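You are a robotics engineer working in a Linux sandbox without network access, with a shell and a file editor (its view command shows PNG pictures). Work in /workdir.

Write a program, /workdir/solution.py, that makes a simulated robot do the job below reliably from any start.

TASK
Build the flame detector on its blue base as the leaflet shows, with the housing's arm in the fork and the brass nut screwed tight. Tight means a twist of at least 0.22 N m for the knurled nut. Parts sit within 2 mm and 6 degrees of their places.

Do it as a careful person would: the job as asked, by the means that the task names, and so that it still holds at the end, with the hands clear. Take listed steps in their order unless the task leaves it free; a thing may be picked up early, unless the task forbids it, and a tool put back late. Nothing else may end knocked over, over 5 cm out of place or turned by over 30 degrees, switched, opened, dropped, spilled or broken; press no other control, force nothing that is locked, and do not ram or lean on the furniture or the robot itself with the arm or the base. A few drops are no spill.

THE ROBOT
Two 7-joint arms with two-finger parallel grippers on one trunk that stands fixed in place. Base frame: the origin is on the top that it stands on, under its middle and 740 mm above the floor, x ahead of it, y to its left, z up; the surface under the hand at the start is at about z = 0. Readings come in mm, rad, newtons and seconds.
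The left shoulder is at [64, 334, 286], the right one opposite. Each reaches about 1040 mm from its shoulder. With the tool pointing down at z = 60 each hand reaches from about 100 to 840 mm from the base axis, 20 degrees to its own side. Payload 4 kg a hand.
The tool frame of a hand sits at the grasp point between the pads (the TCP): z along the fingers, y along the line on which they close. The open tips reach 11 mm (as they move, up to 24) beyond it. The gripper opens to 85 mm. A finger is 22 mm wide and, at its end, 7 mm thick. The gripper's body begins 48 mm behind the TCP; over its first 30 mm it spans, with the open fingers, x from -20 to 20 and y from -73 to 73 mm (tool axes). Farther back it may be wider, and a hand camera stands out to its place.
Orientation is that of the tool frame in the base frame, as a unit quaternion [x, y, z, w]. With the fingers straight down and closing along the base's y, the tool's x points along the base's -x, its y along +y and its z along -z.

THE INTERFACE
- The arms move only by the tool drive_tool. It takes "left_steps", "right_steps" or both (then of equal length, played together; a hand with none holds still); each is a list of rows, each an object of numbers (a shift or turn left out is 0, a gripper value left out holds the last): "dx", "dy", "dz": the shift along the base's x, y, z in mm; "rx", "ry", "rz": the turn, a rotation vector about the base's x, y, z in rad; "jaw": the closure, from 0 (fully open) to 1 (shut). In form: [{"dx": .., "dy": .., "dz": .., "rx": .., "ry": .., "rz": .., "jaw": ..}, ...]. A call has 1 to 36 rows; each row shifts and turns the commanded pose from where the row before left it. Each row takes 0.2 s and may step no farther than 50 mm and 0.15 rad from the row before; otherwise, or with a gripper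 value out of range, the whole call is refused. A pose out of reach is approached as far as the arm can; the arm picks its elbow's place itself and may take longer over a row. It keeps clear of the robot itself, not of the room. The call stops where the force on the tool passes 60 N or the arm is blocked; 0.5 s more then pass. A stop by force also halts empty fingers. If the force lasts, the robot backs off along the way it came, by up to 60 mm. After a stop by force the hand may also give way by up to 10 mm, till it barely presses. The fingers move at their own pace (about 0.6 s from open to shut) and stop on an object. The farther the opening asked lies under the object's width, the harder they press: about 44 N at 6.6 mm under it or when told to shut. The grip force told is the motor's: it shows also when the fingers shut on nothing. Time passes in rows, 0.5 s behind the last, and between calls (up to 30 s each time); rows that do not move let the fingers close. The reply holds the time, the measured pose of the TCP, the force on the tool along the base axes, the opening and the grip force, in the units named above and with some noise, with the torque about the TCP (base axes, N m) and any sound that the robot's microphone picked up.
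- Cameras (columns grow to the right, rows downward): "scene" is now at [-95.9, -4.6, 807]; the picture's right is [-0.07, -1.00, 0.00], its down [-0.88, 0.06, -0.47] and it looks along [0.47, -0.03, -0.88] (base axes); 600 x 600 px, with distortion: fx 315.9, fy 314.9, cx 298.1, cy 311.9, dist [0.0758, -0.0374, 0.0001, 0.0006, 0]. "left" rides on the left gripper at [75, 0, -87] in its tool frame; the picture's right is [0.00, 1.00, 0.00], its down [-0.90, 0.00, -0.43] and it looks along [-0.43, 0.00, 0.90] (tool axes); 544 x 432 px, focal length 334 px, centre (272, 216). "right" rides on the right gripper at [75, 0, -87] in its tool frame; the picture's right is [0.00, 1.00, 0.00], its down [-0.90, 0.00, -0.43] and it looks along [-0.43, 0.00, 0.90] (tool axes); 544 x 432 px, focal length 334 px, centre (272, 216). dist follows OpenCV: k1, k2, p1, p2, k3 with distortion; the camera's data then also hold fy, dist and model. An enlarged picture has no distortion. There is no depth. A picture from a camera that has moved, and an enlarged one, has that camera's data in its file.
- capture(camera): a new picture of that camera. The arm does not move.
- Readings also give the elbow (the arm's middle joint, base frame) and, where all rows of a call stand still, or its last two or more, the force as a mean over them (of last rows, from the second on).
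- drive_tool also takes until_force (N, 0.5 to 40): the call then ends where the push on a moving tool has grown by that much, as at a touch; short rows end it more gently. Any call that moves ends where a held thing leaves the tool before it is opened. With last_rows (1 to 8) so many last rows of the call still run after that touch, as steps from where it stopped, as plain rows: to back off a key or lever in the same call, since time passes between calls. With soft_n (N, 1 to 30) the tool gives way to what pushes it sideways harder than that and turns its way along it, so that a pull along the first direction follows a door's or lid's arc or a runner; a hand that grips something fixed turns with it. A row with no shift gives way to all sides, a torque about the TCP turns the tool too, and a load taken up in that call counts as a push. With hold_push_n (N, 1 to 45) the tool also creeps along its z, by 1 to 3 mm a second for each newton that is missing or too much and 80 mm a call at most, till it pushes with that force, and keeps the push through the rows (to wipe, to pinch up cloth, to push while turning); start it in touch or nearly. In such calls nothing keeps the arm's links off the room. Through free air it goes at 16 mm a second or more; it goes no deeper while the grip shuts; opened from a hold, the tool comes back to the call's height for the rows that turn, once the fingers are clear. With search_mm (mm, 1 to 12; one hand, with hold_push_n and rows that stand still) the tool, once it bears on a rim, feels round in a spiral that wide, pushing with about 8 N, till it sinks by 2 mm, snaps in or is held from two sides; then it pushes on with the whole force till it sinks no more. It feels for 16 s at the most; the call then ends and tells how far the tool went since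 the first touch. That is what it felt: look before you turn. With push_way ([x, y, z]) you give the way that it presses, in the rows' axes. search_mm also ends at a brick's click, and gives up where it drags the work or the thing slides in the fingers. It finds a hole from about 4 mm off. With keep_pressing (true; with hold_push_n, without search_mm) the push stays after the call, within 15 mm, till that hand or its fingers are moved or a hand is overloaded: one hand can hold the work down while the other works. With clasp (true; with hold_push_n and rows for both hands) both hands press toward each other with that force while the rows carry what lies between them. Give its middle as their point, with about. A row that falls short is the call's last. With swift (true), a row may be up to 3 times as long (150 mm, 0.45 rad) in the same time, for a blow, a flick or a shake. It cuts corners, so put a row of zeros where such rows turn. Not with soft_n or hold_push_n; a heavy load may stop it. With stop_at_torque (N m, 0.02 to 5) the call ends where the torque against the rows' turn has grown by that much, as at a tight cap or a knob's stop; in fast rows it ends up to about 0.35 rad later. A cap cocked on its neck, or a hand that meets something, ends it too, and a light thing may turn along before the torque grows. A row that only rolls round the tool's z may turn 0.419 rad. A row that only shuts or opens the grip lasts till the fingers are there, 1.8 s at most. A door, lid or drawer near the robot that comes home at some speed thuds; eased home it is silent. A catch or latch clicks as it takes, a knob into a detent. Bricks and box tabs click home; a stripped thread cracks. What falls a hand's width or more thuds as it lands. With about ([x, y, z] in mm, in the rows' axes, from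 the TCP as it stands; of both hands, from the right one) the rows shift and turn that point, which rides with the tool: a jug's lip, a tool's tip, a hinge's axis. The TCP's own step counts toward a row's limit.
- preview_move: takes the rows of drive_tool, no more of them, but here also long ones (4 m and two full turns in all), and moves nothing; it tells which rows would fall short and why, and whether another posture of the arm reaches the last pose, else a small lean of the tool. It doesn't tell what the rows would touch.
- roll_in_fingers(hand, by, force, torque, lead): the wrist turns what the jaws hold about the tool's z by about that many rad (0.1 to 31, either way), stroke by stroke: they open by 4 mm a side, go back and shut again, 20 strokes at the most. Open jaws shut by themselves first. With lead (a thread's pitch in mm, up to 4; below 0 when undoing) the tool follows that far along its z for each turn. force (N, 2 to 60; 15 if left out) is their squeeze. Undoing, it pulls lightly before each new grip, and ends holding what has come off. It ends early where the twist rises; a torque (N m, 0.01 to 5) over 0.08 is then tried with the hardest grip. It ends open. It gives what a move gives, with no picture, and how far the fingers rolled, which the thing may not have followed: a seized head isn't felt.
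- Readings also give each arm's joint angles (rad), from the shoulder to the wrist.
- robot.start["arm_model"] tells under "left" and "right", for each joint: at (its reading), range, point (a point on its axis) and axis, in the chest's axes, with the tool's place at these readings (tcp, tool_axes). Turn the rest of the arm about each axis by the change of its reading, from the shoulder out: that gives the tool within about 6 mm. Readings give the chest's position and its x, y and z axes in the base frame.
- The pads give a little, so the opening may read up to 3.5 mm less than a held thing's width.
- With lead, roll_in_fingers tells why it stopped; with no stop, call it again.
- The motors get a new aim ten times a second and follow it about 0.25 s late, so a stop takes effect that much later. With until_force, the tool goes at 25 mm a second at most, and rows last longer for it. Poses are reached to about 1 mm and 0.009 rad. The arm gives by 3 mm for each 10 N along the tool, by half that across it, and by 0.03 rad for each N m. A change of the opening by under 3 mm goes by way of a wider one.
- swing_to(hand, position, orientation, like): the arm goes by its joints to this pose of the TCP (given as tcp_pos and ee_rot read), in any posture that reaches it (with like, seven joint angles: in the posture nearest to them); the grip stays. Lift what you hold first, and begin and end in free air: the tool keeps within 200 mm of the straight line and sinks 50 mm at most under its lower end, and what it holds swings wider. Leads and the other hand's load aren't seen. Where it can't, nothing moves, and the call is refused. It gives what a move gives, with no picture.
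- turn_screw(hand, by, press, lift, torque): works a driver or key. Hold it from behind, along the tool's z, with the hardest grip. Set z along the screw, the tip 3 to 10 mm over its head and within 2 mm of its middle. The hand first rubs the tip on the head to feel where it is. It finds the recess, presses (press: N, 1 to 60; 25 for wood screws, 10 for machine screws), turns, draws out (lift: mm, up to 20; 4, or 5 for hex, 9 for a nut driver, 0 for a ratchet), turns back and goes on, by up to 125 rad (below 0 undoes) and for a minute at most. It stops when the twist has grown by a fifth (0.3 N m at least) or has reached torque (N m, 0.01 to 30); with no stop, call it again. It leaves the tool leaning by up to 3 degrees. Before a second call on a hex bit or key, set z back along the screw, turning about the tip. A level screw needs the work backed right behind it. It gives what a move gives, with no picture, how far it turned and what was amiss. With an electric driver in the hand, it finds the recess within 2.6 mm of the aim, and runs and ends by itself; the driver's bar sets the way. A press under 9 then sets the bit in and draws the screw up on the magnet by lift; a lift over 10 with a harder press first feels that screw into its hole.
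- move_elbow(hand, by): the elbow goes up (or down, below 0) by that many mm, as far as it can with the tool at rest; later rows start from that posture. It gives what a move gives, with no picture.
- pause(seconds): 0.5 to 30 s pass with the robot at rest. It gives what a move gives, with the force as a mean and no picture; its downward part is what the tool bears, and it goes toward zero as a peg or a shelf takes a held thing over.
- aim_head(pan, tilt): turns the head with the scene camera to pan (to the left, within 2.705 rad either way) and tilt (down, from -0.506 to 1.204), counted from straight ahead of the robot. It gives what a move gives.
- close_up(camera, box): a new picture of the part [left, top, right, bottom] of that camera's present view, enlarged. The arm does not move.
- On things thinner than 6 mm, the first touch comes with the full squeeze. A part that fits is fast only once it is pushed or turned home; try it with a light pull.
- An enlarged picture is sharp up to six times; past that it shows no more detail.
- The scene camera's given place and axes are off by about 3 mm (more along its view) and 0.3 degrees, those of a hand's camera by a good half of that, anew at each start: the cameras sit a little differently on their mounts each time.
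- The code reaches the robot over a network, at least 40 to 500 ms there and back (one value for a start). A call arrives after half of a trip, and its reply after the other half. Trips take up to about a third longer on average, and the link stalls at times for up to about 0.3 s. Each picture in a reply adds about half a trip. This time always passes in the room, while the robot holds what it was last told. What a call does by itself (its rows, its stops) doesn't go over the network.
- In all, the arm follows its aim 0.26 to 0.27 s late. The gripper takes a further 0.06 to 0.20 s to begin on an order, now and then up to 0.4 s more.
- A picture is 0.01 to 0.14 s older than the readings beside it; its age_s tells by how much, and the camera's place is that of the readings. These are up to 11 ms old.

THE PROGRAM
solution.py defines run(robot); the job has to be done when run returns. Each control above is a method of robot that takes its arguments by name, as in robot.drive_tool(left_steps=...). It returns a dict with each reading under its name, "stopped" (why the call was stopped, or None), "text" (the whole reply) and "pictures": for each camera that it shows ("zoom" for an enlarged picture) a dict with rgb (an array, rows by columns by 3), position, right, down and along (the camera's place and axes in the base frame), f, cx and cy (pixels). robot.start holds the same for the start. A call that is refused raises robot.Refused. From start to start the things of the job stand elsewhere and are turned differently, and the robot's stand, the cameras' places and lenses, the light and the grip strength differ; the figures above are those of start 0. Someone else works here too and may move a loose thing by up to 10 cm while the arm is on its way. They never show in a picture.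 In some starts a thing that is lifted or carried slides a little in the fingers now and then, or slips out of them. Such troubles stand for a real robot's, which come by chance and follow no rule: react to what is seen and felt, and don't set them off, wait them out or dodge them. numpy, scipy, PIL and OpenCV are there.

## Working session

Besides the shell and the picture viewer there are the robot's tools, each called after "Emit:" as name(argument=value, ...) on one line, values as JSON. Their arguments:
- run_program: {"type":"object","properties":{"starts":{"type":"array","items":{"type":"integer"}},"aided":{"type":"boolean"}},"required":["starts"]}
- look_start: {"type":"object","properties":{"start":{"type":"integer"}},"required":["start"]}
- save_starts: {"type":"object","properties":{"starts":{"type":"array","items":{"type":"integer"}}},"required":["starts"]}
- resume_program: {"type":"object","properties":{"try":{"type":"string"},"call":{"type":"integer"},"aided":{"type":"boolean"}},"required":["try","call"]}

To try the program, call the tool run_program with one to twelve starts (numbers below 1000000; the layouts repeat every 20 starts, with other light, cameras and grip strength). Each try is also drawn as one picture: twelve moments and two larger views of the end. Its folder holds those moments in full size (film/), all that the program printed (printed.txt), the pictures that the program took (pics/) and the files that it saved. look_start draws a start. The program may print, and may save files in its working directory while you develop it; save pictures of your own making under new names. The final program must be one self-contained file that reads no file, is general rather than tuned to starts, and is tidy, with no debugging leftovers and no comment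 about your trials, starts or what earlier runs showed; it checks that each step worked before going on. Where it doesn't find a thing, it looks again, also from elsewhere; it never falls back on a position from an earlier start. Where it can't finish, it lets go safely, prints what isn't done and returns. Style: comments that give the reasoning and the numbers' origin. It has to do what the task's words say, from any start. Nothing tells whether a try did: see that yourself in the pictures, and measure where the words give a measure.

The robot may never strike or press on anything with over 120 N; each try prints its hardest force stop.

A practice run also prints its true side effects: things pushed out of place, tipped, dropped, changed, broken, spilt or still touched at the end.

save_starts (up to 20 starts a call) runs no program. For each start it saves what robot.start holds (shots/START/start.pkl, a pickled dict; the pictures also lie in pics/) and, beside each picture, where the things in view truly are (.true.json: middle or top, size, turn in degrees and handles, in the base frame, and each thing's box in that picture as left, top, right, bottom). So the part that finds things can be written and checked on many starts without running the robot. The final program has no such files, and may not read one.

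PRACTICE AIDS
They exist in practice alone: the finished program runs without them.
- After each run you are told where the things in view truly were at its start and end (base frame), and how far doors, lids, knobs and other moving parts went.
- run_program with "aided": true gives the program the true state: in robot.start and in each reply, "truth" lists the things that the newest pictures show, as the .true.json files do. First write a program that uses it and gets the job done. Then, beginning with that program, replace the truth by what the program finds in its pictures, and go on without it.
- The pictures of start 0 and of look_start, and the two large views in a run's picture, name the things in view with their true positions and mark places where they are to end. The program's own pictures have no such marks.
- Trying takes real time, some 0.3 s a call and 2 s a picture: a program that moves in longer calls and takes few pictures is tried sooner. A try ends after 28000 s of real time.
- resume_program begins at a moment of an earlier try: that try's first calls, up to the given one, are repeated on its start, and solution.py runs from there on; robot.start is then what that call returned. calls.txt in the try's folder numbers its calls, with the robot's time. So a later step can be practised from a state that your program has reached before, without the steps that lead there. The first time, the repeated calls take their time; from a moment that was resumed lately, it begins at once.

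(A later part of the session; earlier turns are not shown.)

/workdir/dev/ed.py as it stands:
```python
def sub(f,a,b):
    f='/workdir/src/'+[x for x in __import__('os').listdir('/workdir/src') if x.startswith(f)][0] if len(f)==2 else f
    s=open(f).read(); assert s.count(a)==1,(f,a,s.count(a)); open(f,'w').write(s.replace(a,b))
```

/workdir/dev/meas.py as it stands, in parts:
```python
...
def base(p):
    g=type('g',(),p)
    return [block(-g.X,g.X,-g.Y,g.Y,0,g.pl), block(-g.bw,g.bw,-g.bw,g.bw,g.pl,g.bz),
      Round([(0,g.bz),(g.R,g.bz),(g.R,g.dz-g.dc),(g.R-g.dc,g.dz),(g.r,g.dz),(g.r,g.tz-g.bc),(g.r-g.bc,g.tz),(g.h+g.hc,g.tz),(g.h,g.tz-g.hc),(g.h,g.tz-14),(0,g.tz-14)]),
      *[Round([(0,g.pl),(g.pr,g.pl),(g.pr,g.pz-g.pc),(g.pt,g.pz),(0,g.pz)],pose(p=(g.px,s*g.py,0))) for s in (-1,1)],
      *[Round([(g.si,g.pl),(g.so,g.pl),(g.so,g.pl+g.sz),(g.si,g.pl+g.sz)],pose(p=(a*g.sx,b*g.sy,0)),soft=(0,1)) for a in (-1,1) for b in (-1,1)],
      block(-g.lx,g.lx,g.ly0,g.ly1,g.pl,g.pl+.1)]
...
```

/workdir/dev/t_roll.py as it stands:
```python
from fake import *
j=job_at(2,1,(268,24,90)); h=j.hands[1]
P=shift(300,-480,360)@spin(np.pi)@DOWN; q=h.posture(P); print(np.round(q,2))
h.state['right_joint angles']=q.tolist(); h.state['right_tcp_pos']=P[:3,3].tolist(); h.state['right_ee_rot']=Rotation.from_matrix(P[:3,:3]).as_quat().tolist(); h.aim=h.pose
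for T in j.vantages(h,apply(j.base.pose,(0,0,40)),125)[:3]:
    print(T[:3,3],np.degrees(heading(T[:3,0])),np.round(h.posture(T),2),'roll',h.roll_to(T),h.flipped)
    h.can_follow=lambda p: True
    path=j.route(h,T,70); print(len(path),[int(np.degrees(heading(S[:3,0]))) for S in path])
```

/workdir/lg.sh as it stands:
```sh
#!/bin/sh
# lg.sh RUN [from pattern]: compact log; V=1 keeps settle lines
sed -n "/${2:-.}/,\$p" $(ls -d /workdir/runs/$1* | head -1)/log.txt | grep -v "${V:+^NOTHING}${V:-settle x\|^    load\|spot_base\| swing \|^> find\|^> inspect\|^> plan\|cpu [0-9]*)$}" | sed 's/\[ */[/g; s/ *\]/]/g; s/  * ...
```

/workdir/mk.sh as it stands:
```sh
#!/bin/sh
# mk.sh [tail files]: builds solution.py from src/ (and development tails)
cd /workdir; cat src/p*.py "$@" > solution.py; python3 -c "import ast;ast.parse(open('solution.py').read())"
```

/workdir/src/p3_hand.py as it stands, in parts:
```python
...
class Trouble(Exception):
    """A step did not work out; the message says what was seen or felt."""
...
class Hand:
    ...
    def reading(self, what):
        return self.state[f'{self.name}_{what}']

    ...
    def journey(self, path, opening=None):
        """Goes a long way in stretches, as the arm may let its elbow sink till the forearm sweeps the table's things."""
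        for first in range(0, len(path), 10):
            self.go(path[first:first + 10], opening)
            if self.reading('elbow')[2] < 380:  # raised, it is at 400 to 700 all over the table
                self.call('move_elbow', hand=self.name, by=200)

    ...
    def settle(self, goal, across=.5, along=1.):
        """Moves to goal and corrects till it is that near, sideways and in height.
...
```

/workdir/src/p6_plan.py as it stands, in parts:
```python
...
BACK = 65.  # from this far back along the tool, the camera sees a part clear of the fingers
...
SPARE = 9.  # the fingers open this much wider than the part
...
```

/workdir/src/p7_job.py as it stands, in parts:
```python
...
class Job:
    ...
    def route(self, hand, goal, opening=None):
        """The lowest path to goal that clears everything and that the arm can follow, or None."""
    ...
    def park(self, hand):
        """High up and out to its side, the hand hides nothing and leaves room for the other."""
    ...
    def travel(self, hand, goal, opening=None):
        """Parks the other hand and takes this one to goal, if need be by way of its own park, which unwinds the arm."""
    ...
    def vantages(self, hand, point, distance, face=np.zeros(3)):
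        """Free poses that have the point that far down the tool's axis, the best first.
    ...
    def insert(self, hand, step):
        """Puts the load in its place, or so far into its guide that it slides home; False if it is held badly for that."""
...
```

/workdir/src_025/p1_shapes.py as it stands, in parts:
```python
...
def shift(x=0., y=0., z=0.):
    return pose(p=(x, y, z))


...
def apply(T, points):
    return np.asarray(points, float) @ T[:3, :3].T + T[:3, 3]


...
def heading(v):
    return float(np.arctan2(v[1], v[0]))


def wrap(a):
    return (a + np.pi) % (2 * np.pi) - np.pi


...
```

```bash
cd /workdir && sed -n 268,315p src/p7_job.py; cat dev/ed.py; cat dev/fake.py; grep -h "joint angles" -r runs/025_start80/calls.txt | head -3; ls runs/029_start106; head -c 1500 runs/029_start106/calls.txt
```

```text
                        self.missed = None
                        return match
            if sure and self.missed is None:  # it was there, so the survey is out of date
                break
        self.missed, self.strayed = [*places, self.base.middle][0], True
        raise Trouble(f'the {part.name} is not where it was seen')

    def find_strayed(self, step):
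        """The step's part, if it has been left in or on what is built so far."""
        point = apply(self.base.pose, (0, 0, step.entry))
        if not (hand := self.visit(point, 85)):
            raise Trouble('the base cannot be looked at')
        return (self.inspect(hand, step) or step is STEPS[2] and self.peer(hand) or
                self.sight(hand, step.part, point, 35, [step.seat, *np.arange(PLATE_TOP, self.top() + 6, 13)]))

    def check(self, hand, thing):
        """Measures the thing again from where the hand is now."""
        view = hand.look(thing.middle, thing.part.reach + 8)
        screens = hand.fingers() + self.solids()
        views = thing.views[-1:] + [view]
        match = with_arm(rest_level(refit(thing.part, thing.pose, views, FREE, screens), views, screens), view, screens)
        if match.share < SEEN:
            raise Trouble(f'the {thing.part.name} is no longer where it was seen')
        thing.pose, thing.views = match.pose, views

    def check_load(self, hand):
        """Measures how the part sits in the fingers."""
        part, tool = hand.load.part, hand.pose
        if not hand.holding:
            raise Trouble(f'the {part.name} is not in the fingers')
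        T = tool @ hand.load.pose
        view = hand.look(apply(T, part.middle), part.reach + 14)
        match = with_arm(spot_held(part, T, view, tool, hand.fingers()), view, hand.fingers())
        if match.share < FAINT:
            raise Trouble(f'the {part.name} cannot be made out in the fingers')
        hand.load = Match(part, inv(tool) @ match.pose)

    def aim_at(self, hand, step):
        """Moves the detector's model to where its guide for this step is seen: the arms and the play add 3 mm."""
        own = hand.fingers() + (placed(hand.load.part.solids, hand.pose @ hand.load.pose) if hand.load else [])
        seen = False
        for part in [BASE] if step.guide is BASE else dict.fromkeys((BASE, HOUSING, step.guide)):
            if part in (BASE, HOUSING):
                height, half = (25, 80) if part is BASE else (step.entry - 8, 42)
                view = hand.look(apply(self.base.pose, height * UP), half)
            elif not seen:  # a small guide is easily mistaken, so it only refines what a large part has shown
                break
            T = next(m.pose for m in self.stack() if m.part is part)
def sub(f,a,b):
    f='/workdir/src/'+[x for x in __import__('os').listdir('/workdir/src') if x.startswith(f)][0] if len(f)==2 else f
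    s=open(f).read(); assert s.count(a)==1,(f,a,s.count(a)); open(f,'w').write(s.replace(a,b))
from sol import *
class Fake:
    Refused=ValueError
    def __init__(s,k): s.start=pickle.load(open(f'/workdir/shots/{k}/start.pkl','rb'))
def job_at(k,n,base=(366,46,2)):
    j=Job(Fake(k)); j.base=Match(BASE,shift(*base[:2])@spin(np.radians(base[2])))
    j.built=[Match(s.part,shift(z=s.seat)) for s in STEPS[:n]]
    for h in j.hands: h.parked=True
    return j
def lying(part,x,y,head,t=None,roll=0,floor=0):
    t=t or {TUBE:103,JET:90,CHIMNEY:101}.get(part,90)
    T=spin(np.radians(head))@pose(turn((0,np.radians(t),0)))@spin(roll)
    T=shift(x,y,0)@shift(*-apply(T,part.middle))@T
    return Match(part,shift(z=floor-apply(T,part.skin)[:,2].min())@T)
calls.txt
film
film.png
log.txt
pics
printed.txt
solution.py
v001.jpg
v002.jpg
v003.jpg
v004.jpg
v005.jpg
v006.jpg
v007.jpg
v008.jpg
v009.jpg
v010.jpg
v011.jpg
v012.jpg
v013.jpg
v014.jpg
v015.jpg
v016.jpg
v017.jpg
v018.jpg
v019.jpg
v020.jpg
v021.jpg
v022.jpg
v023.jpg
v024.jpg
v025.jpg
v026.jpg
v027.jpg
v028.jpg
v029.jpg
v030.jpg
v031.jpg
v032.jpg
v033.jpg
v034.jpg
v035.jpg
v036.jpg
v037.jpg
v038.jpg
v039.jpg
v040.jpg
v041.jpg
v042.jpg
v043.jpg
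1 1.4 s drive_tool
2 8.0 s swing_to
3 9.0 s drive_tool
4 15.5 s swing_to
5 16.6 s aim_head
6 16.9 s capture
7 17.1 s close_up
8 17.2 s close_up
9 17.4 s close_up
10 17.6 s close_up
11 17.8 s close_up
12 17.9 s close_up
13 18.1 s close_up
14 18.2 s close_up
15 18.5 s close_up
16 18.7 s close_up
17 18.9 s close_up
18 19.1 s close_up
19 48.3 s preview_move
20 50.9 s drive_tool
21 53.5 s drive_tool
22 54.3 s drive_tool
23 54.4 s close_up
24 54.9 s preview_move
25 57.5 s drive_tool
26 59.6 s drive_tool
27 59.8 s close_up
28 60.2 s preview_move
29 62.6 s drive_tool
30 62.7 s close_up
31 63.4 s preview_move
32 65.3 s drive_tool
33 65.4 s close_up
34 67.0 s preview_move
35 68.5 s drive_tool
36 68.7 s close_up
37 69.9 s drive_tool
38 72.0 s drive_tool
39 72.8 s drive_tool
40 73.7 s drive_tool
41 74.5 s drive_tool
42 75.3 s drive_tool
43 75.4 s close_up
44 76.8 s drive_tool
45 78.3 s drive_tool
46 78.4 s close_up
47 78.7 s preview_move
48 80.7 s drive_tool
49 81.5 s drive_tool
50 81.7 s close_up
51 81.9 s close_up
52 83.2 s drive_tool
53 84.0 s drive_tool
54 85.8 s drive_tool
55 86.7 s drive_tool
56 89.7 s drive_tool
57 91.2 s drive_tool
58 92.6 s drive_tool
59 94.0 s drive_tool
60 94.1 s close_up
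61 95.0 s preview_move
62 97.6 s drive_tool
63 99.6 s drive_tool
64 101.5 s swing_to
65 101.6 s preview_move
66 104.2 s drive_tool
67 106.4 s drive_tool
68 106.5 s close_up
69 106.9 s preview_move
70 109.5 s drive_tool
71 112.2 s drive_tool
72 112.3 s close_up
73 112.7 s preview_move
74 115.3
```

```bash
cd /workdir && cat > /tmp/e.py <<'E'
import sys; sys.path.insert(0,'/workdir/dev')
from ed import sub
sub('p3',"""        return self.reading('joint angles')[1] < 0
""","""        _, pitch, roll, *_ = self.reading('joint angles')
        return pitch < 0 and abs(roll) > 1  # with the elbow up, the upper arm's roll is near 0
""")
sub('p7','''    def travel(self, hand, goal, opening=None):
        """Parks the other hand and takes this one to goal, if need be by way of its own park, which unwinds the arm."""
        for other in self.hands:
            if other is not hand or hand.flipped and not hand.load:
                self.park(other)
        if (path := self.route(hand, goal, opening)) is None and not hand.parked:
            self.park(hand)
            path = self.route(hand, goal, opening)
        if path is None:
            raise Trouble(f'the {hand.name} hand has no clear way')
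        hand.parked, hand.way_back = False, path[len(path) // 2:][::-1]
        hand.journey(path, opening)
        hand.settle(goal, 3, 3)
''','''    def travel(self, hand, *goals, opening=None):
        """Parks the other hand and takes this one to the first of the goals that it has a way to."""
        for other in self.hands:
            if other is not hand or hand.flipped and not hand.load:
                self.park(other)
        for goal in goals:
            if (path := self.route(hand, goal, opening)) is None and not hand.parked:
                self.park(hand)  # this unwinds the arm
                path = self.route(hand, goal, opening)
            if path:
                hand.parked, hand.way_back = False, path[len(path) // 2:][::-1]
                hand.journey(path, opening)
                return hand.settle(goal, 3, 3)
        raise Trouble(f'the {hand.name} hand has no clear way')
''')
sub('p7',"self.travel(hand, choices[0], opening=70)","self.travel(hand, *choices[:3], opening=70)")
sub('p7','''            choices = self.vantages(hand, apply(self.base.pose, (0, 0, 40)), 125)
            if not choices:
                raise Trouble('the base cannot be looked at')
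            self.travel(hand, max(choices[:10], key=lambda T: min([abs(wrap(heading(T[:3, 0]) - h)) for h in headings],
                                                                  default=0)), opening=70)
''','''            choices = self.vantages(hand, apply(self.base.pose, (0, 0, 40)), 125)[:10]
            choices.sort(key=lambda T: -min((abs(wrap(heading(T[:3, 0]) - h)) for h in headings), default=0))
            self.travel(hand, *choices[:3], opening=70)
''')
sub('p7',"self.travel(hand, shift(z=30) @ goal, opening)","self.travel(hand, shift(z=30) @ goal, opening=opening)")
sub('p7',"self.travel(hand, thing.pose @ grip @ shift(z=-BACK), width + SPARE + 6)","self.travel(hand, thing.pose @ grip @ shift(z=-BACK), opening=width + SPARE + 6)")
E
python3 /tmp/e.py; grep -n "self.travel(" src/p7_job.py; ./mk.sh; cd dev; cat sol.py; python3 t_roll.py
```

```text
190:                self.travel(hand, *choices[:3], opening=70)
202:            self.travel(hand, *choices[:3], opening=70)
379:        self.travel(hand, shift(z=BACK) @ start, opening=1)
391:        self.travel(hand, shift(z=30) @ goal, opening=opening)
414:        self.travel(hand, thing.pose @ grip @ shift(z=-BACK), opening=width + SPARE + 6)
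454:        self.travel(hand, shift(z=40) @ goal)
478:            self.travel(hand, tool(top + HOVER))
504:        self.travel(hand, grip @ shift(z=-40), opening=56)
import sys,glob,time,pickle,os
os.environ['OMP_NUM_THREADS']='1'; os.environ['OPENBLAS_NUM_THREADS']='1'
sys.path.insert(0,'/workdir/dev')
for _f in sorted(glob.glob('/workdir/src/p*.py')): exec(compile(open(_f).read(),_f,'exec'))
from util import *
from data import *
np.set_printoptions(precision=1,suppress=True,linewidth=160)
BY={p.name:p for p in (JET,HOUSING,RING,TUBE,CHIMNEY,NUT)}; BY['detector base']=BASE; BY['collector housing']=HOUSING
def draw(view,items,im=None,screens=(),col=(255,0,0)):
    im=view.rgb.copy() if im is None else im
    for part,T in items:
        P,D=outline(placed(part.solids,T),view.eye,edge_gap(part),screens)
        for u in view.project(P): cv2.circle(im,(int(u[0]*4-2),int(u[1]*4-2)),3,col,-1,cv2.LINE_AA,2)
    return im
def crop(view,im,point,half,size=200,text=''):
    u=view.project(point); s=view.scale(point)*half; k=size/2/s
    o=cv2.warpAffine(im,np.array([[k,0,size/2-k*u[0]],[0,k,size/2-k*u[1]]]),(size,size),flags=cv2.INTER_AREA)
    cv2.putText(o,text,(2,11),0,.38,(255,255,0),1); return o
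def true_mid(t):
    P=np.array(t['centre'])
    return P-20.5*spin(np.radians(t['yaw']))[:3,0] if 'housing' in t['name'] else P
[-0.6 -0.1  0.   1.8 -0.   1.5  0.6]
[268.  24. 165.] -22.500000000000007 [ 1.   0.4  0.   1.9 -0.   0.9 -1.4] roll 0.39269908169872436 False
19 [-1, -2, -3, -4, -5, -7, -8, -9, -10, -11, -13, -14, -15, -16, -17, -18, -20, -21, -22]
[268.  24. 165.] 22.499999999999993 [ 1.   0.4  0.   1.9 -0.   0.9 -0.6] roll -0.39269908169872414 False
19 [1, 2, 3, 4, 5, 7, 8, 9, 10, 11, 13, 14, 15, 16, 17, 18, 20, 21, 22]
[268.  24. 165.] 67.49999999999996 [ 1.   0.4  0.   1.9 -0.   0.9  0.1] roll -1.178097245096172 False
19 [3, 7, 10, 14, 17, 21, 24, 28, 31, 35, 39, 42, 46, 49, 53, 56, 60, 63, 67]
```

```bash
cd /workdir && python3 - <<'E'
import sys; sys.path.insert(0,'/workdir/dev')
from ed import sub
sub('p7',"            if path:\n                hand.parked","            if path is not None:\n                hand.parked")
E
./mk.sh dev/trace_tail.py
```

```text
(no output)
```

Emit:
run_program(starts=[126,122])

```text
start 126: the program ran to its end; ended at 860 s after 408 calls; force stops 0; side effects: none; picture: runs/030_start126/film.png
truly, at the start (base frame, mm): detector base middle [277.0, -23.0, 33.0], turned -112.0 degrees; collector housing middle [228.0, 155.0, 33.0], turned -90.0 degrees; insulator ring middle [113.0, -54.0, 4.0], turned 145.0 degrees; collector tube middle [278.0, -193.0, 26.0], turned -180.0 degrees; insulator ring middle [351.0, -140.0, 4.0], turned 2.0 degrees; castle chimney middle [353.0, 133.0, 20.0], turned -45.0 degrees; knurled nut middle [425.0, 204.0, 8.0], turned -129.0 degrees; flame detector leaflet middle [522.0, -125.0, 133.0], turned -87.0 degrees; green wipes box middle [530.0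, 335.0, 40.0], turned -82.0 degrees; detector metal parts board middle [260.0, 150.0, 4.0], turned -90.0 degrees; detector small parts board middle [260.0, -250.0, 11.0], turned -90.0 degrees; purple glove carton middle [530.0, -435.0, 35.0], turned -96.0 degrees
truly, at the end (base frame, mm): detector base middle [214.0, -20.0, 33.0], turned -104.0 degrees; collector housing middle [209.0, -40.0, 65.0], turned -105.0 degrees; collector tube middle [214.0, -20.0, 86.0], turned -167.0 degrees; castle chimney middle [214.0, -20.0, 104.0], turned -19.0 degrees; knurled nut middle [214.0, -20.0, 89.0], turned -174.0 degrees; centrifuge stop key middle [401.0, 754.0, 166.0], slid to -0.0 (shut 0.0, open 2.0); centrifuge start key middle [401.0, 794.0, 166.0], slid to -0.0 (shut 0.0, open 2.0); purple glove carton middle [530.0, -435.0, 35.0], turned -96.0 degrees; green wipes box middle [530.0, 335.0, 40.0], turned -82.0 degrees; detector small parts board middle [260.0, -250.0, 11.0], turned -90.0 degrees
truly, parts that move: centrifuge lid turns from 0 (shut) to 98 (open) degrees: -0 at the start, -0 to -0 on the way, -0 at the end; centrifuge stop key slides from 0 (shut) to 2 (open) mm: -0 at the start, -0 to -0 on the way, -0 at the end; centrifuge start key slides from 0 (shut) to 2 (open) mm: -0 at the start, -0 to -0 on the way, -0 at the end
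The detector is built and its nut is tight.

start 122: the program ran to its end; ended at 619 s after 284 calls; force stops 0; side effects: none; picture: runs/030_start122/film.png
truly, at the start (base frame, mm): detector base middle [268.0, 24.0, 33.0], turned 90.0 degrees; collector housing middle [228.0, 254.0, 33.0], turned -90.0 degrees; insulator ring middle [387.0, 79.0, 4.0], turned 174.0 degrees; collector tube middle [203.0, -289.0, 18.0], turned 42.0 degrees; insulator ring middle [349.0, -88.0, 10.0], turned -178.0 degrees; castle chimney middle [290.0, 164.0, 19.0], turned -116.0 degrees; knurled nut middle [143.0, 98.0, 8.0], turned -54.0 degrees; flame detector leaflet middle [522.0, 101.0, 133.0], turned -90.0 degrees; detector metal parts board middle [260.0, 250.0, 4.0], turned -90.0 degrees; detector small parts board middle [260.0, -150.0, 11.0], turned -90.0 degrees; green wipes box middle [530.0, 435.0, 40.0], turned -82.0 degrees; purple glove carton middle [530.0, -335.0, 35.0], turned -96.0 degrees
truly, at the end (base frame, mm): detector base middle [268.0, 24.0, 33.0], turned 90.0 degrees; collector housing middle [268.0, 45.0, 65.0], turned 89.0 degrees; insulator ring middle [268.0, 25.0, 76.0], turned 163.0 degrees; collector tube middle [268.0, 25.0, 86.0], turned 41.0 degrees; insulator ring middle [268.0, 24.0, 86.0], turned 178.0 degrees; castle chimney middle [268.0, 24.0, 104.0], turned -93.0 degrees; knurled nut middle [267.0, 25.0, 89.0], turned -85.0 degrees; green wipes box middle [530.0, 435.0, 40.0], turned -82.0 degrees; purple glove carton middle [530.0, -335.0, 35.0], turned -96.0 degrees; detector metal parts board middle [260.0, 250.0, 4.0], turned -90.0 degrees; centrifuge stop key middle [402.0, 854.0, 166.0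], slid to -0.0 (shut 0.0, open 2.0)
truly, parts that move: centrifuge stop key slides from 0 (shut) to 2 (open) mm: -0 at the start, -0 to -0 on the way, -0 at the end
The detector is built and its nut is tight.
```

```bash
cd /workdir; ./ev.sh 030; cp -r src src_030
```

```text
== /workdir/runs/030_start122
survey | jet: l0/0 | housing: r0/0 | ring: r0/0 | tube: l0/0 stop@#169 stop@#170 | ring: l20/24 el365 el366 el359 el359 el372 | chimney: l0/22 | nut: r0/0 screw r15.1 r3.82 r0.03 calls 284 cpu 83.852586518
== /workdir/runs/030_start126
survey | jet: l0/0 v10:aim_0.06/5.6 !!aim_at base is not where it was; set_down stop@#54 survey | jet: l0/0 stop@#97 stop@#98 | housing: r0/0 | ring: r0/0 stop@#164 !!travel right  9 (right hand): held thing left tool; stop@#165 !!recover right  1 (right hand): held thing left tool; survey | ring: find_strayed v41:insp0.44/0.9 r0/46 v45:chec0.12/1.6 !!check insulator ring is no longer where it was seen; survey | ring: r0/0 | tube: l0/0 | ring: l0/0 | chimney: r0/32 | nut: l0/0 screw r17.6 r1.67 r0.03 calls 408 cpu 207.06428396
```

View /workdir/runs/030_start126/film.png

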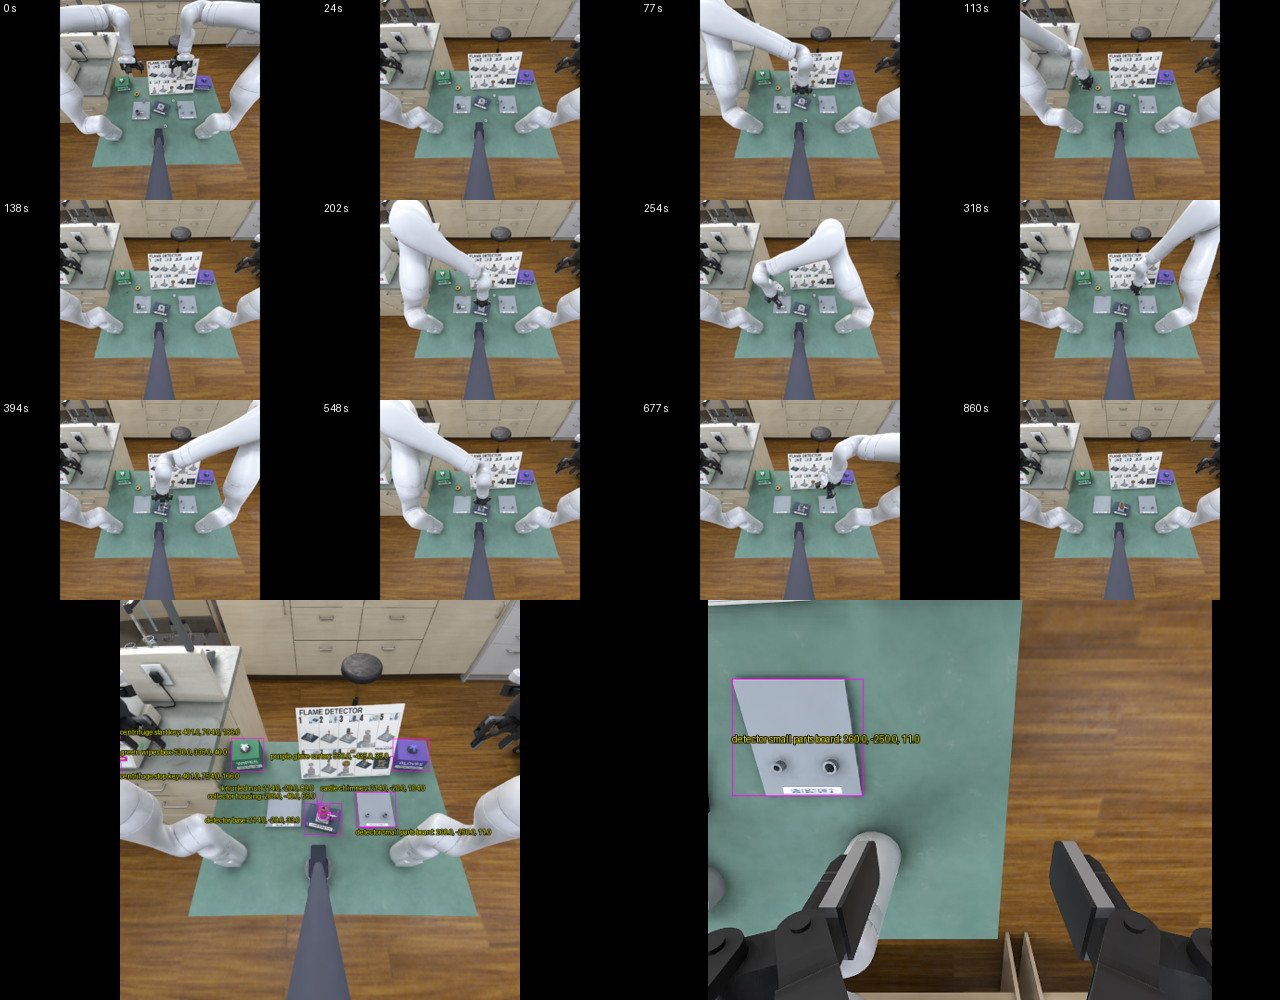

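```bash
cd /workdir && W=150 ./lg.sh 030_start126 | sed -n '1,48p'; echo ......; grep -n -B3 -A3 "ELBOW" runs/030_start122/log.txt | cut -c1-170 | head -40
```

```text
> recover
> survey
 base 0.71 790 [271.7 -21.7 -0.] t0.0 h-112
 knurled nut 0.88 191 [418.9 205.3 0.3] t0.4 h-158
 housing 0.58 122 [220.7 176.1 11.3] t0.4 h-92
 castle chimney 0.61 109 [342.9 135.5 2.4] t32.1 h-126
 insulator ring 0.65 91 [345.6 -138.8 0.3] t0.8 h162
 collector tube 0.62 65 [99.3 -51 39.2] t14.6 h97
 flame jet 0.72 49 [259.4 -159.7 1.] t0.3 h166
 insulator ring 0.52 20 [315.5 463.2 10.6] t63.4 h-130
> build flame jet
> calibrate left
 v4 calibrate base sh 0.77 sc 680 [276.7 -22.3 0.] t0.0 h-112 moved [0.2 0.1 0.]
 fix [-0.2 -1.6 0.3] [-0.3 -0.7 -0.3] [276.7 -22.3 0.] t0.0 h-112
 recognise v5 flame jet sh 0.86 sc 51 [265.1 -159.2 2.] t0.2 h45 tilt 0
 grip ('left', '[0 0 39.7] t0.0 h-19', 'world', '[264.5 -159.7 39.8] t0.0 h26') cpu 0.3
> pick left flame jet 
 v6 check jet sh 0.82 sc 48 [265 -159.3 1.9] t0.1 h45 moved [0.5 0.4 1.8]
 #40 t96 l n7 uf5 -> [264.4 -158.3 39.7] t0.0 h27 err [-0.1 1.4 -0.3] F [1 0.1 -0.4] op 20.6 gf 0 
 v7 check jet sh 0.68 sc 44 [265 -159.4 1.9] t0.4 h44 moved [0.5 0.3 1.6]
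 #43 t100 l n1 -> [264.3 -159.5 39.7] t0.0 h26 err [-0.2 0.2 -0.3] F [-0.3 -0.1 -0.3] op 12.3 gf 31 
 v8 held sh 0.60 [264.5 -157.9 29.8] t0.5 h47 moved [-0.2 1.6 -0.3]
> insert left flame jet
 v9 held sh 0.72 [276.5 -21.7 104.6] t0.6 h74 moved [1 -0.1 -0.]
 v10 aim_at base sh 0.06 [271.1 -27.5 -0.] t0.0 h-117 moved [-5.6 -5.2 -0.]
!! TROUBLE in aim_at the base is not where it was
> recover
> set_down left
 #54 t118 l n14 uf4 -> [380.8 297.9 39.8] t0.5 h60 err [0.4 -0.9 1.4] F [-0.5 -0.2 0.1] op 12.3 gf 30 stopped in row 14 (left hand): the force on the 
 #55 t120 l n1 -> [381 297.9 39.7] t0.5 h60 err [0.2 0 -0.1] F [0.3 0.1 -0.4] op 22.0 gf 0 
> survey
> rise left
 base 0.72 773 [213.5 -18.9 -0.] t0.0 h-104
 knurled nut 0.89 191 [423.9 204.7 0.4] t0.4 h-159
 housing 0.58 119 [225.8 175.6 11.2] t0.4 h-92
 castle chimney 0.60 106 [348 134.9 2.2] t32.1 h-126
 insulator ring 0.66 97 [350.6 -139.3 0.2] t0.8 h162
 insulator ring 0.56 70 [114.4 -54.2 -0.6] t13.5 h165
 collector tube 0.61 56 [278 -192.9 8.7] t1.0 h153
 flame jet 0.61 50 [380.8 300.1 0.1] t0.3 h-149
> build flame jet
 recognise v11 flame jet sh 0.85 sc 52 [380.7 299.5 -0.3] t0.2 h29 tilt 0
 grip ('left', '[0 0 39.7] t0.0 h-19', 'world', '[380.8 299.5 39.7] t0.0 h11') cpu 0.2
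> pick left flame jet 
 v12 check jet sh 0.81 sc 44 [381.4 299.5 1.1] t0.1 h29 moved [0.6 -0.1 1.1]
 #83 t183 l n7 uf5 -> [380.9 299.4 40.] t0.1 h10 err [-0.1 -0 0.2] F [0.7 0 0.2] op 21.3 gf 0 
 v13 check jet sh 0.74 sc 50 [381.7 299.6 2.1] t1.0 h28 moved [0.6 0.2 1.9]
 #85 t185 l n1 -> [380.9 299.5 40.1] t0.2 h10 err [-0.1 0.1 0.3] F [0.1 -0.9 0.] op 12.2 gf 33 
......
178-> pick left insulator ring 
179-  #181 settle x0 [384.3 -94.6  90.4] t24.1 h-165 err [1.1 2.2 0.4] q3 -1.36 q7 1.55 el 385
180-   v50 check ring sh 0.87 sc 137 [345.3 -89.4   7.7] t42.8 h-177 moved [-0.2 -0.3 -0.2]
181:   ELBOW drive_tool [447.2, 189.2, 365.3] False
182:   ELBOW drive_tool [446.9, 189.1, 366.3] False
183-  #184 settle x1 [363.6 -92.4  44.7] t23.9 h-165 err [ 0.5  0.3 -0. ] q3 -1.32 q7 1.50 el 366
184-  #185 t344 l drive n4 {'until_force': 5} -> [357.3 -91.4  30.1] t23.9 h-165 err [ 0.3 -0.1 -0.5] rot 0.1 F [-0.7  0.1  1. ] op 31.8 gf 0 q3 -1.33 q7 1.48 
185:   ELBOW drive_tool [453.4, 193.2, 359.4] False
186-  #185 settle x0 [357.3 -91.4  30.1] t23.9 h-165 err [ 0.3 -0.1 -0.5] q3 -1.33 q7 1.48 el 359
187-   v51 check ring sh 0.78 sc 110 [345.1 -89.7   7.7] t42.4 h-177 moved [-0.2 -0.2 -0. ]
188-  #187 t347 l drive n1  -> [357.8 -91.5  30.3] t23.9 h-165 err [ 0.8 -0.2 -0.3] rot 0.1 F [ 0.  -0.1  0.5] op 22.0 gf 38 q3 -1.33 q7 1.48 
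189:   ELBOW drive_tool [453.4, 193.2, 359.4] False
190:   ELBOW drive_tool [450.2, 191.4, 372.1] False
191-   v52 held sh 0.77 [345.4 -91.3  37.9] t41.4 h180 moved [-0.3 -1.1 -0.6]
192-    load [ 2.7 -1.1 26. ] t18.4 h16
193-> insert left insulator ring
```

```bash
cd /workdir && W=190 ./lg.sh 030_start126 '#164' | head -50
```

```text
 #164 t321 r n9 -> [214.9 -19.6 153.4] t0.8 h-35 err [-0.2 1.2 0.1] F [-0.5 -0.9 -0.3] op 16.3 gf 0 stopped in row 9 (right hand): the held thing left the tool; the commanded pose is now the
!! TROUBLE in travel the right arm was stopped in row 9 (right hand): the held thing left the tool; the commanded pose is now the measured one
> recover
 #165 t322 r n4 -> [214.8 -19.9 153.5] t0.8 h-35 err [0.3 -0.4 -27.9] F [0.2 -0.3 0.4] op 14.1 gf 0 stopped in row 1 (right hand): the held thing left the tool; the commanded pose is now the
!! TROUBLE in recover the right arm was stopped in row 1 (right hand): the held thing left the tool; the commanded pose is now the measured one
> recover
> survey
> rise right
 base 0.61 591 [213.4 -19 -0.] t0.0 h-104
 knurled nut 0.88 190 [423.9 204.8 0.3] t0.4 h-159
 castle chimney 0.60 109 [347.2 134.7 3.6] t32.1 h-126
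 insulator ring 0.61 85 [256.6 -59 14.7] t0.7 h172
 insulator ring 0.56 67 [114.4 -54.2 -0.5] t13.6 h166
 collector tube 0.60 51 [278 -193 8.5] t1.0 h153
> build insulator ring
 v41 inspect ring sh 0.44 sc 10 [215.9 -19.6 73.] t12.3 h-104 moved [-0.9 -0.1 0.5]
> peer right
 v42 peer housing sh 0.77 [214.4 -19.9 40.2] t0.0 h-104 moved [1 -1 0.2]
 v43 bore sh 0.46 mid [216.6 -19.9 77.3] tilt 33
 recognise v44 insulator ring sh 0.54 sc 51 [217.5 -19.9 102.8] t46.9 h179 tilt 47
 grip ('right', '[0 0 26.] t0.0 h-178', 'world', '[236.5 -19.4 120.5] t46.9 h2') cpu 5.3
> pick right insulator ring 
 v45 check ring sh 0.12 sc -36 [217.8 -19.9 104.3] t48.1 h179 moved [0.4 0 1.6]
!! TROUBLE in check the insulator ring is no longer where it was seen
> recover
> survey
> rise right
 base 0.62 597 [213.4 -19 -0.] t0.0 h-104
 knurled nut 0.88 193 [423.9 204.8 0.4] t0.4 h-158
 castle chimney 0.61 108 [347.2 134.7 3.6] t32.0 h-126
 insulator ring 0.59 79 [261.8 -59.9 3.4] t1.0 h172
 insulator ring 0.56 67 [114.4 -54.2 -0.5] t13.6 h166
 collector tube 0.59 50 [278 -192.9 8.6] t0.9 h153
> build insulator ring
 recognise v46 insulator ring sh 0.71 sc 35 [253.1 -60.6 2.8] t2.5 h0 tilt 2
 recognise v47 insulator ring sh 0.86 sc 140 [257.3 -60.2 13.7] t0.5 h-39 tilt 1
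 recognise v48 collector tube sh 0.57 sc 40 [261.6 -69.9 42.2] t20.0 h-67 tilt 160
 grip ('right', '[0 0 26.] t0.0 h11', 'world', '[257.4 -60.4 40.1] t0.0 h-28') cpu 8.5
> pick right insulator ring 
 v49 check ring sh 0.96 sc 163 [257.5 -60.4 14.3] t0.1 h-39 moved [0.1 -0 0.2]
 #228 t477 r n4 uf5 -> [257.4 -59.3 39.6] t0.1 h-28 err [-0 1.2 -0.6] F [0.9 0.3 0.4] op 32.2 gf 0 
 v50 check ring sh 0.89 sc 152 [257.5 -60.4 14.4] t0.1 h-39 moved [0.1 0 0.3]
 #231 t481 r n1 -> [257.2 -60.9 40.9] t0.5 h-28 err [-0.2 -0.4 0.7] F [-1 -0.1 0.3] op 22.7 gf 38 
 v51 held sh 0.75 [256.8 -62.3 44.2] t0.6 h-39 moved [-0.1 -0.7 -0.5]
> insert right insulator ring
 v52 held sh 0.76 [212.5 -18.3 129.3] t0.5 h-44 moved [0.2 0.4 -0.1]
 v53 aim_at base sh 0.75 [214.3 -20.4 -0.1] t0.0 h-104 moved [0.9 -1.4 -0.1]
 v54 aim_at housing sh 0.76 [214.4 -20 40.1] t0.0 h-104 moved [0.1 0.4 0.2]
 #241 t493 r n4 uf6 -> [215.1 -19.1 118.5] t1.3 h-33 err [1.4 0.7 -0.9] F [-0.9 0.5 -0.2] op 22.7 gf 38 
 #244 t497 r n5 uf8 -> [213.9 -19.2 113.8] t0.9 h-33 err [0.2 0.6 0.7] F [-0.9 -0.1 1.6] op 22.7 gf 39 
```

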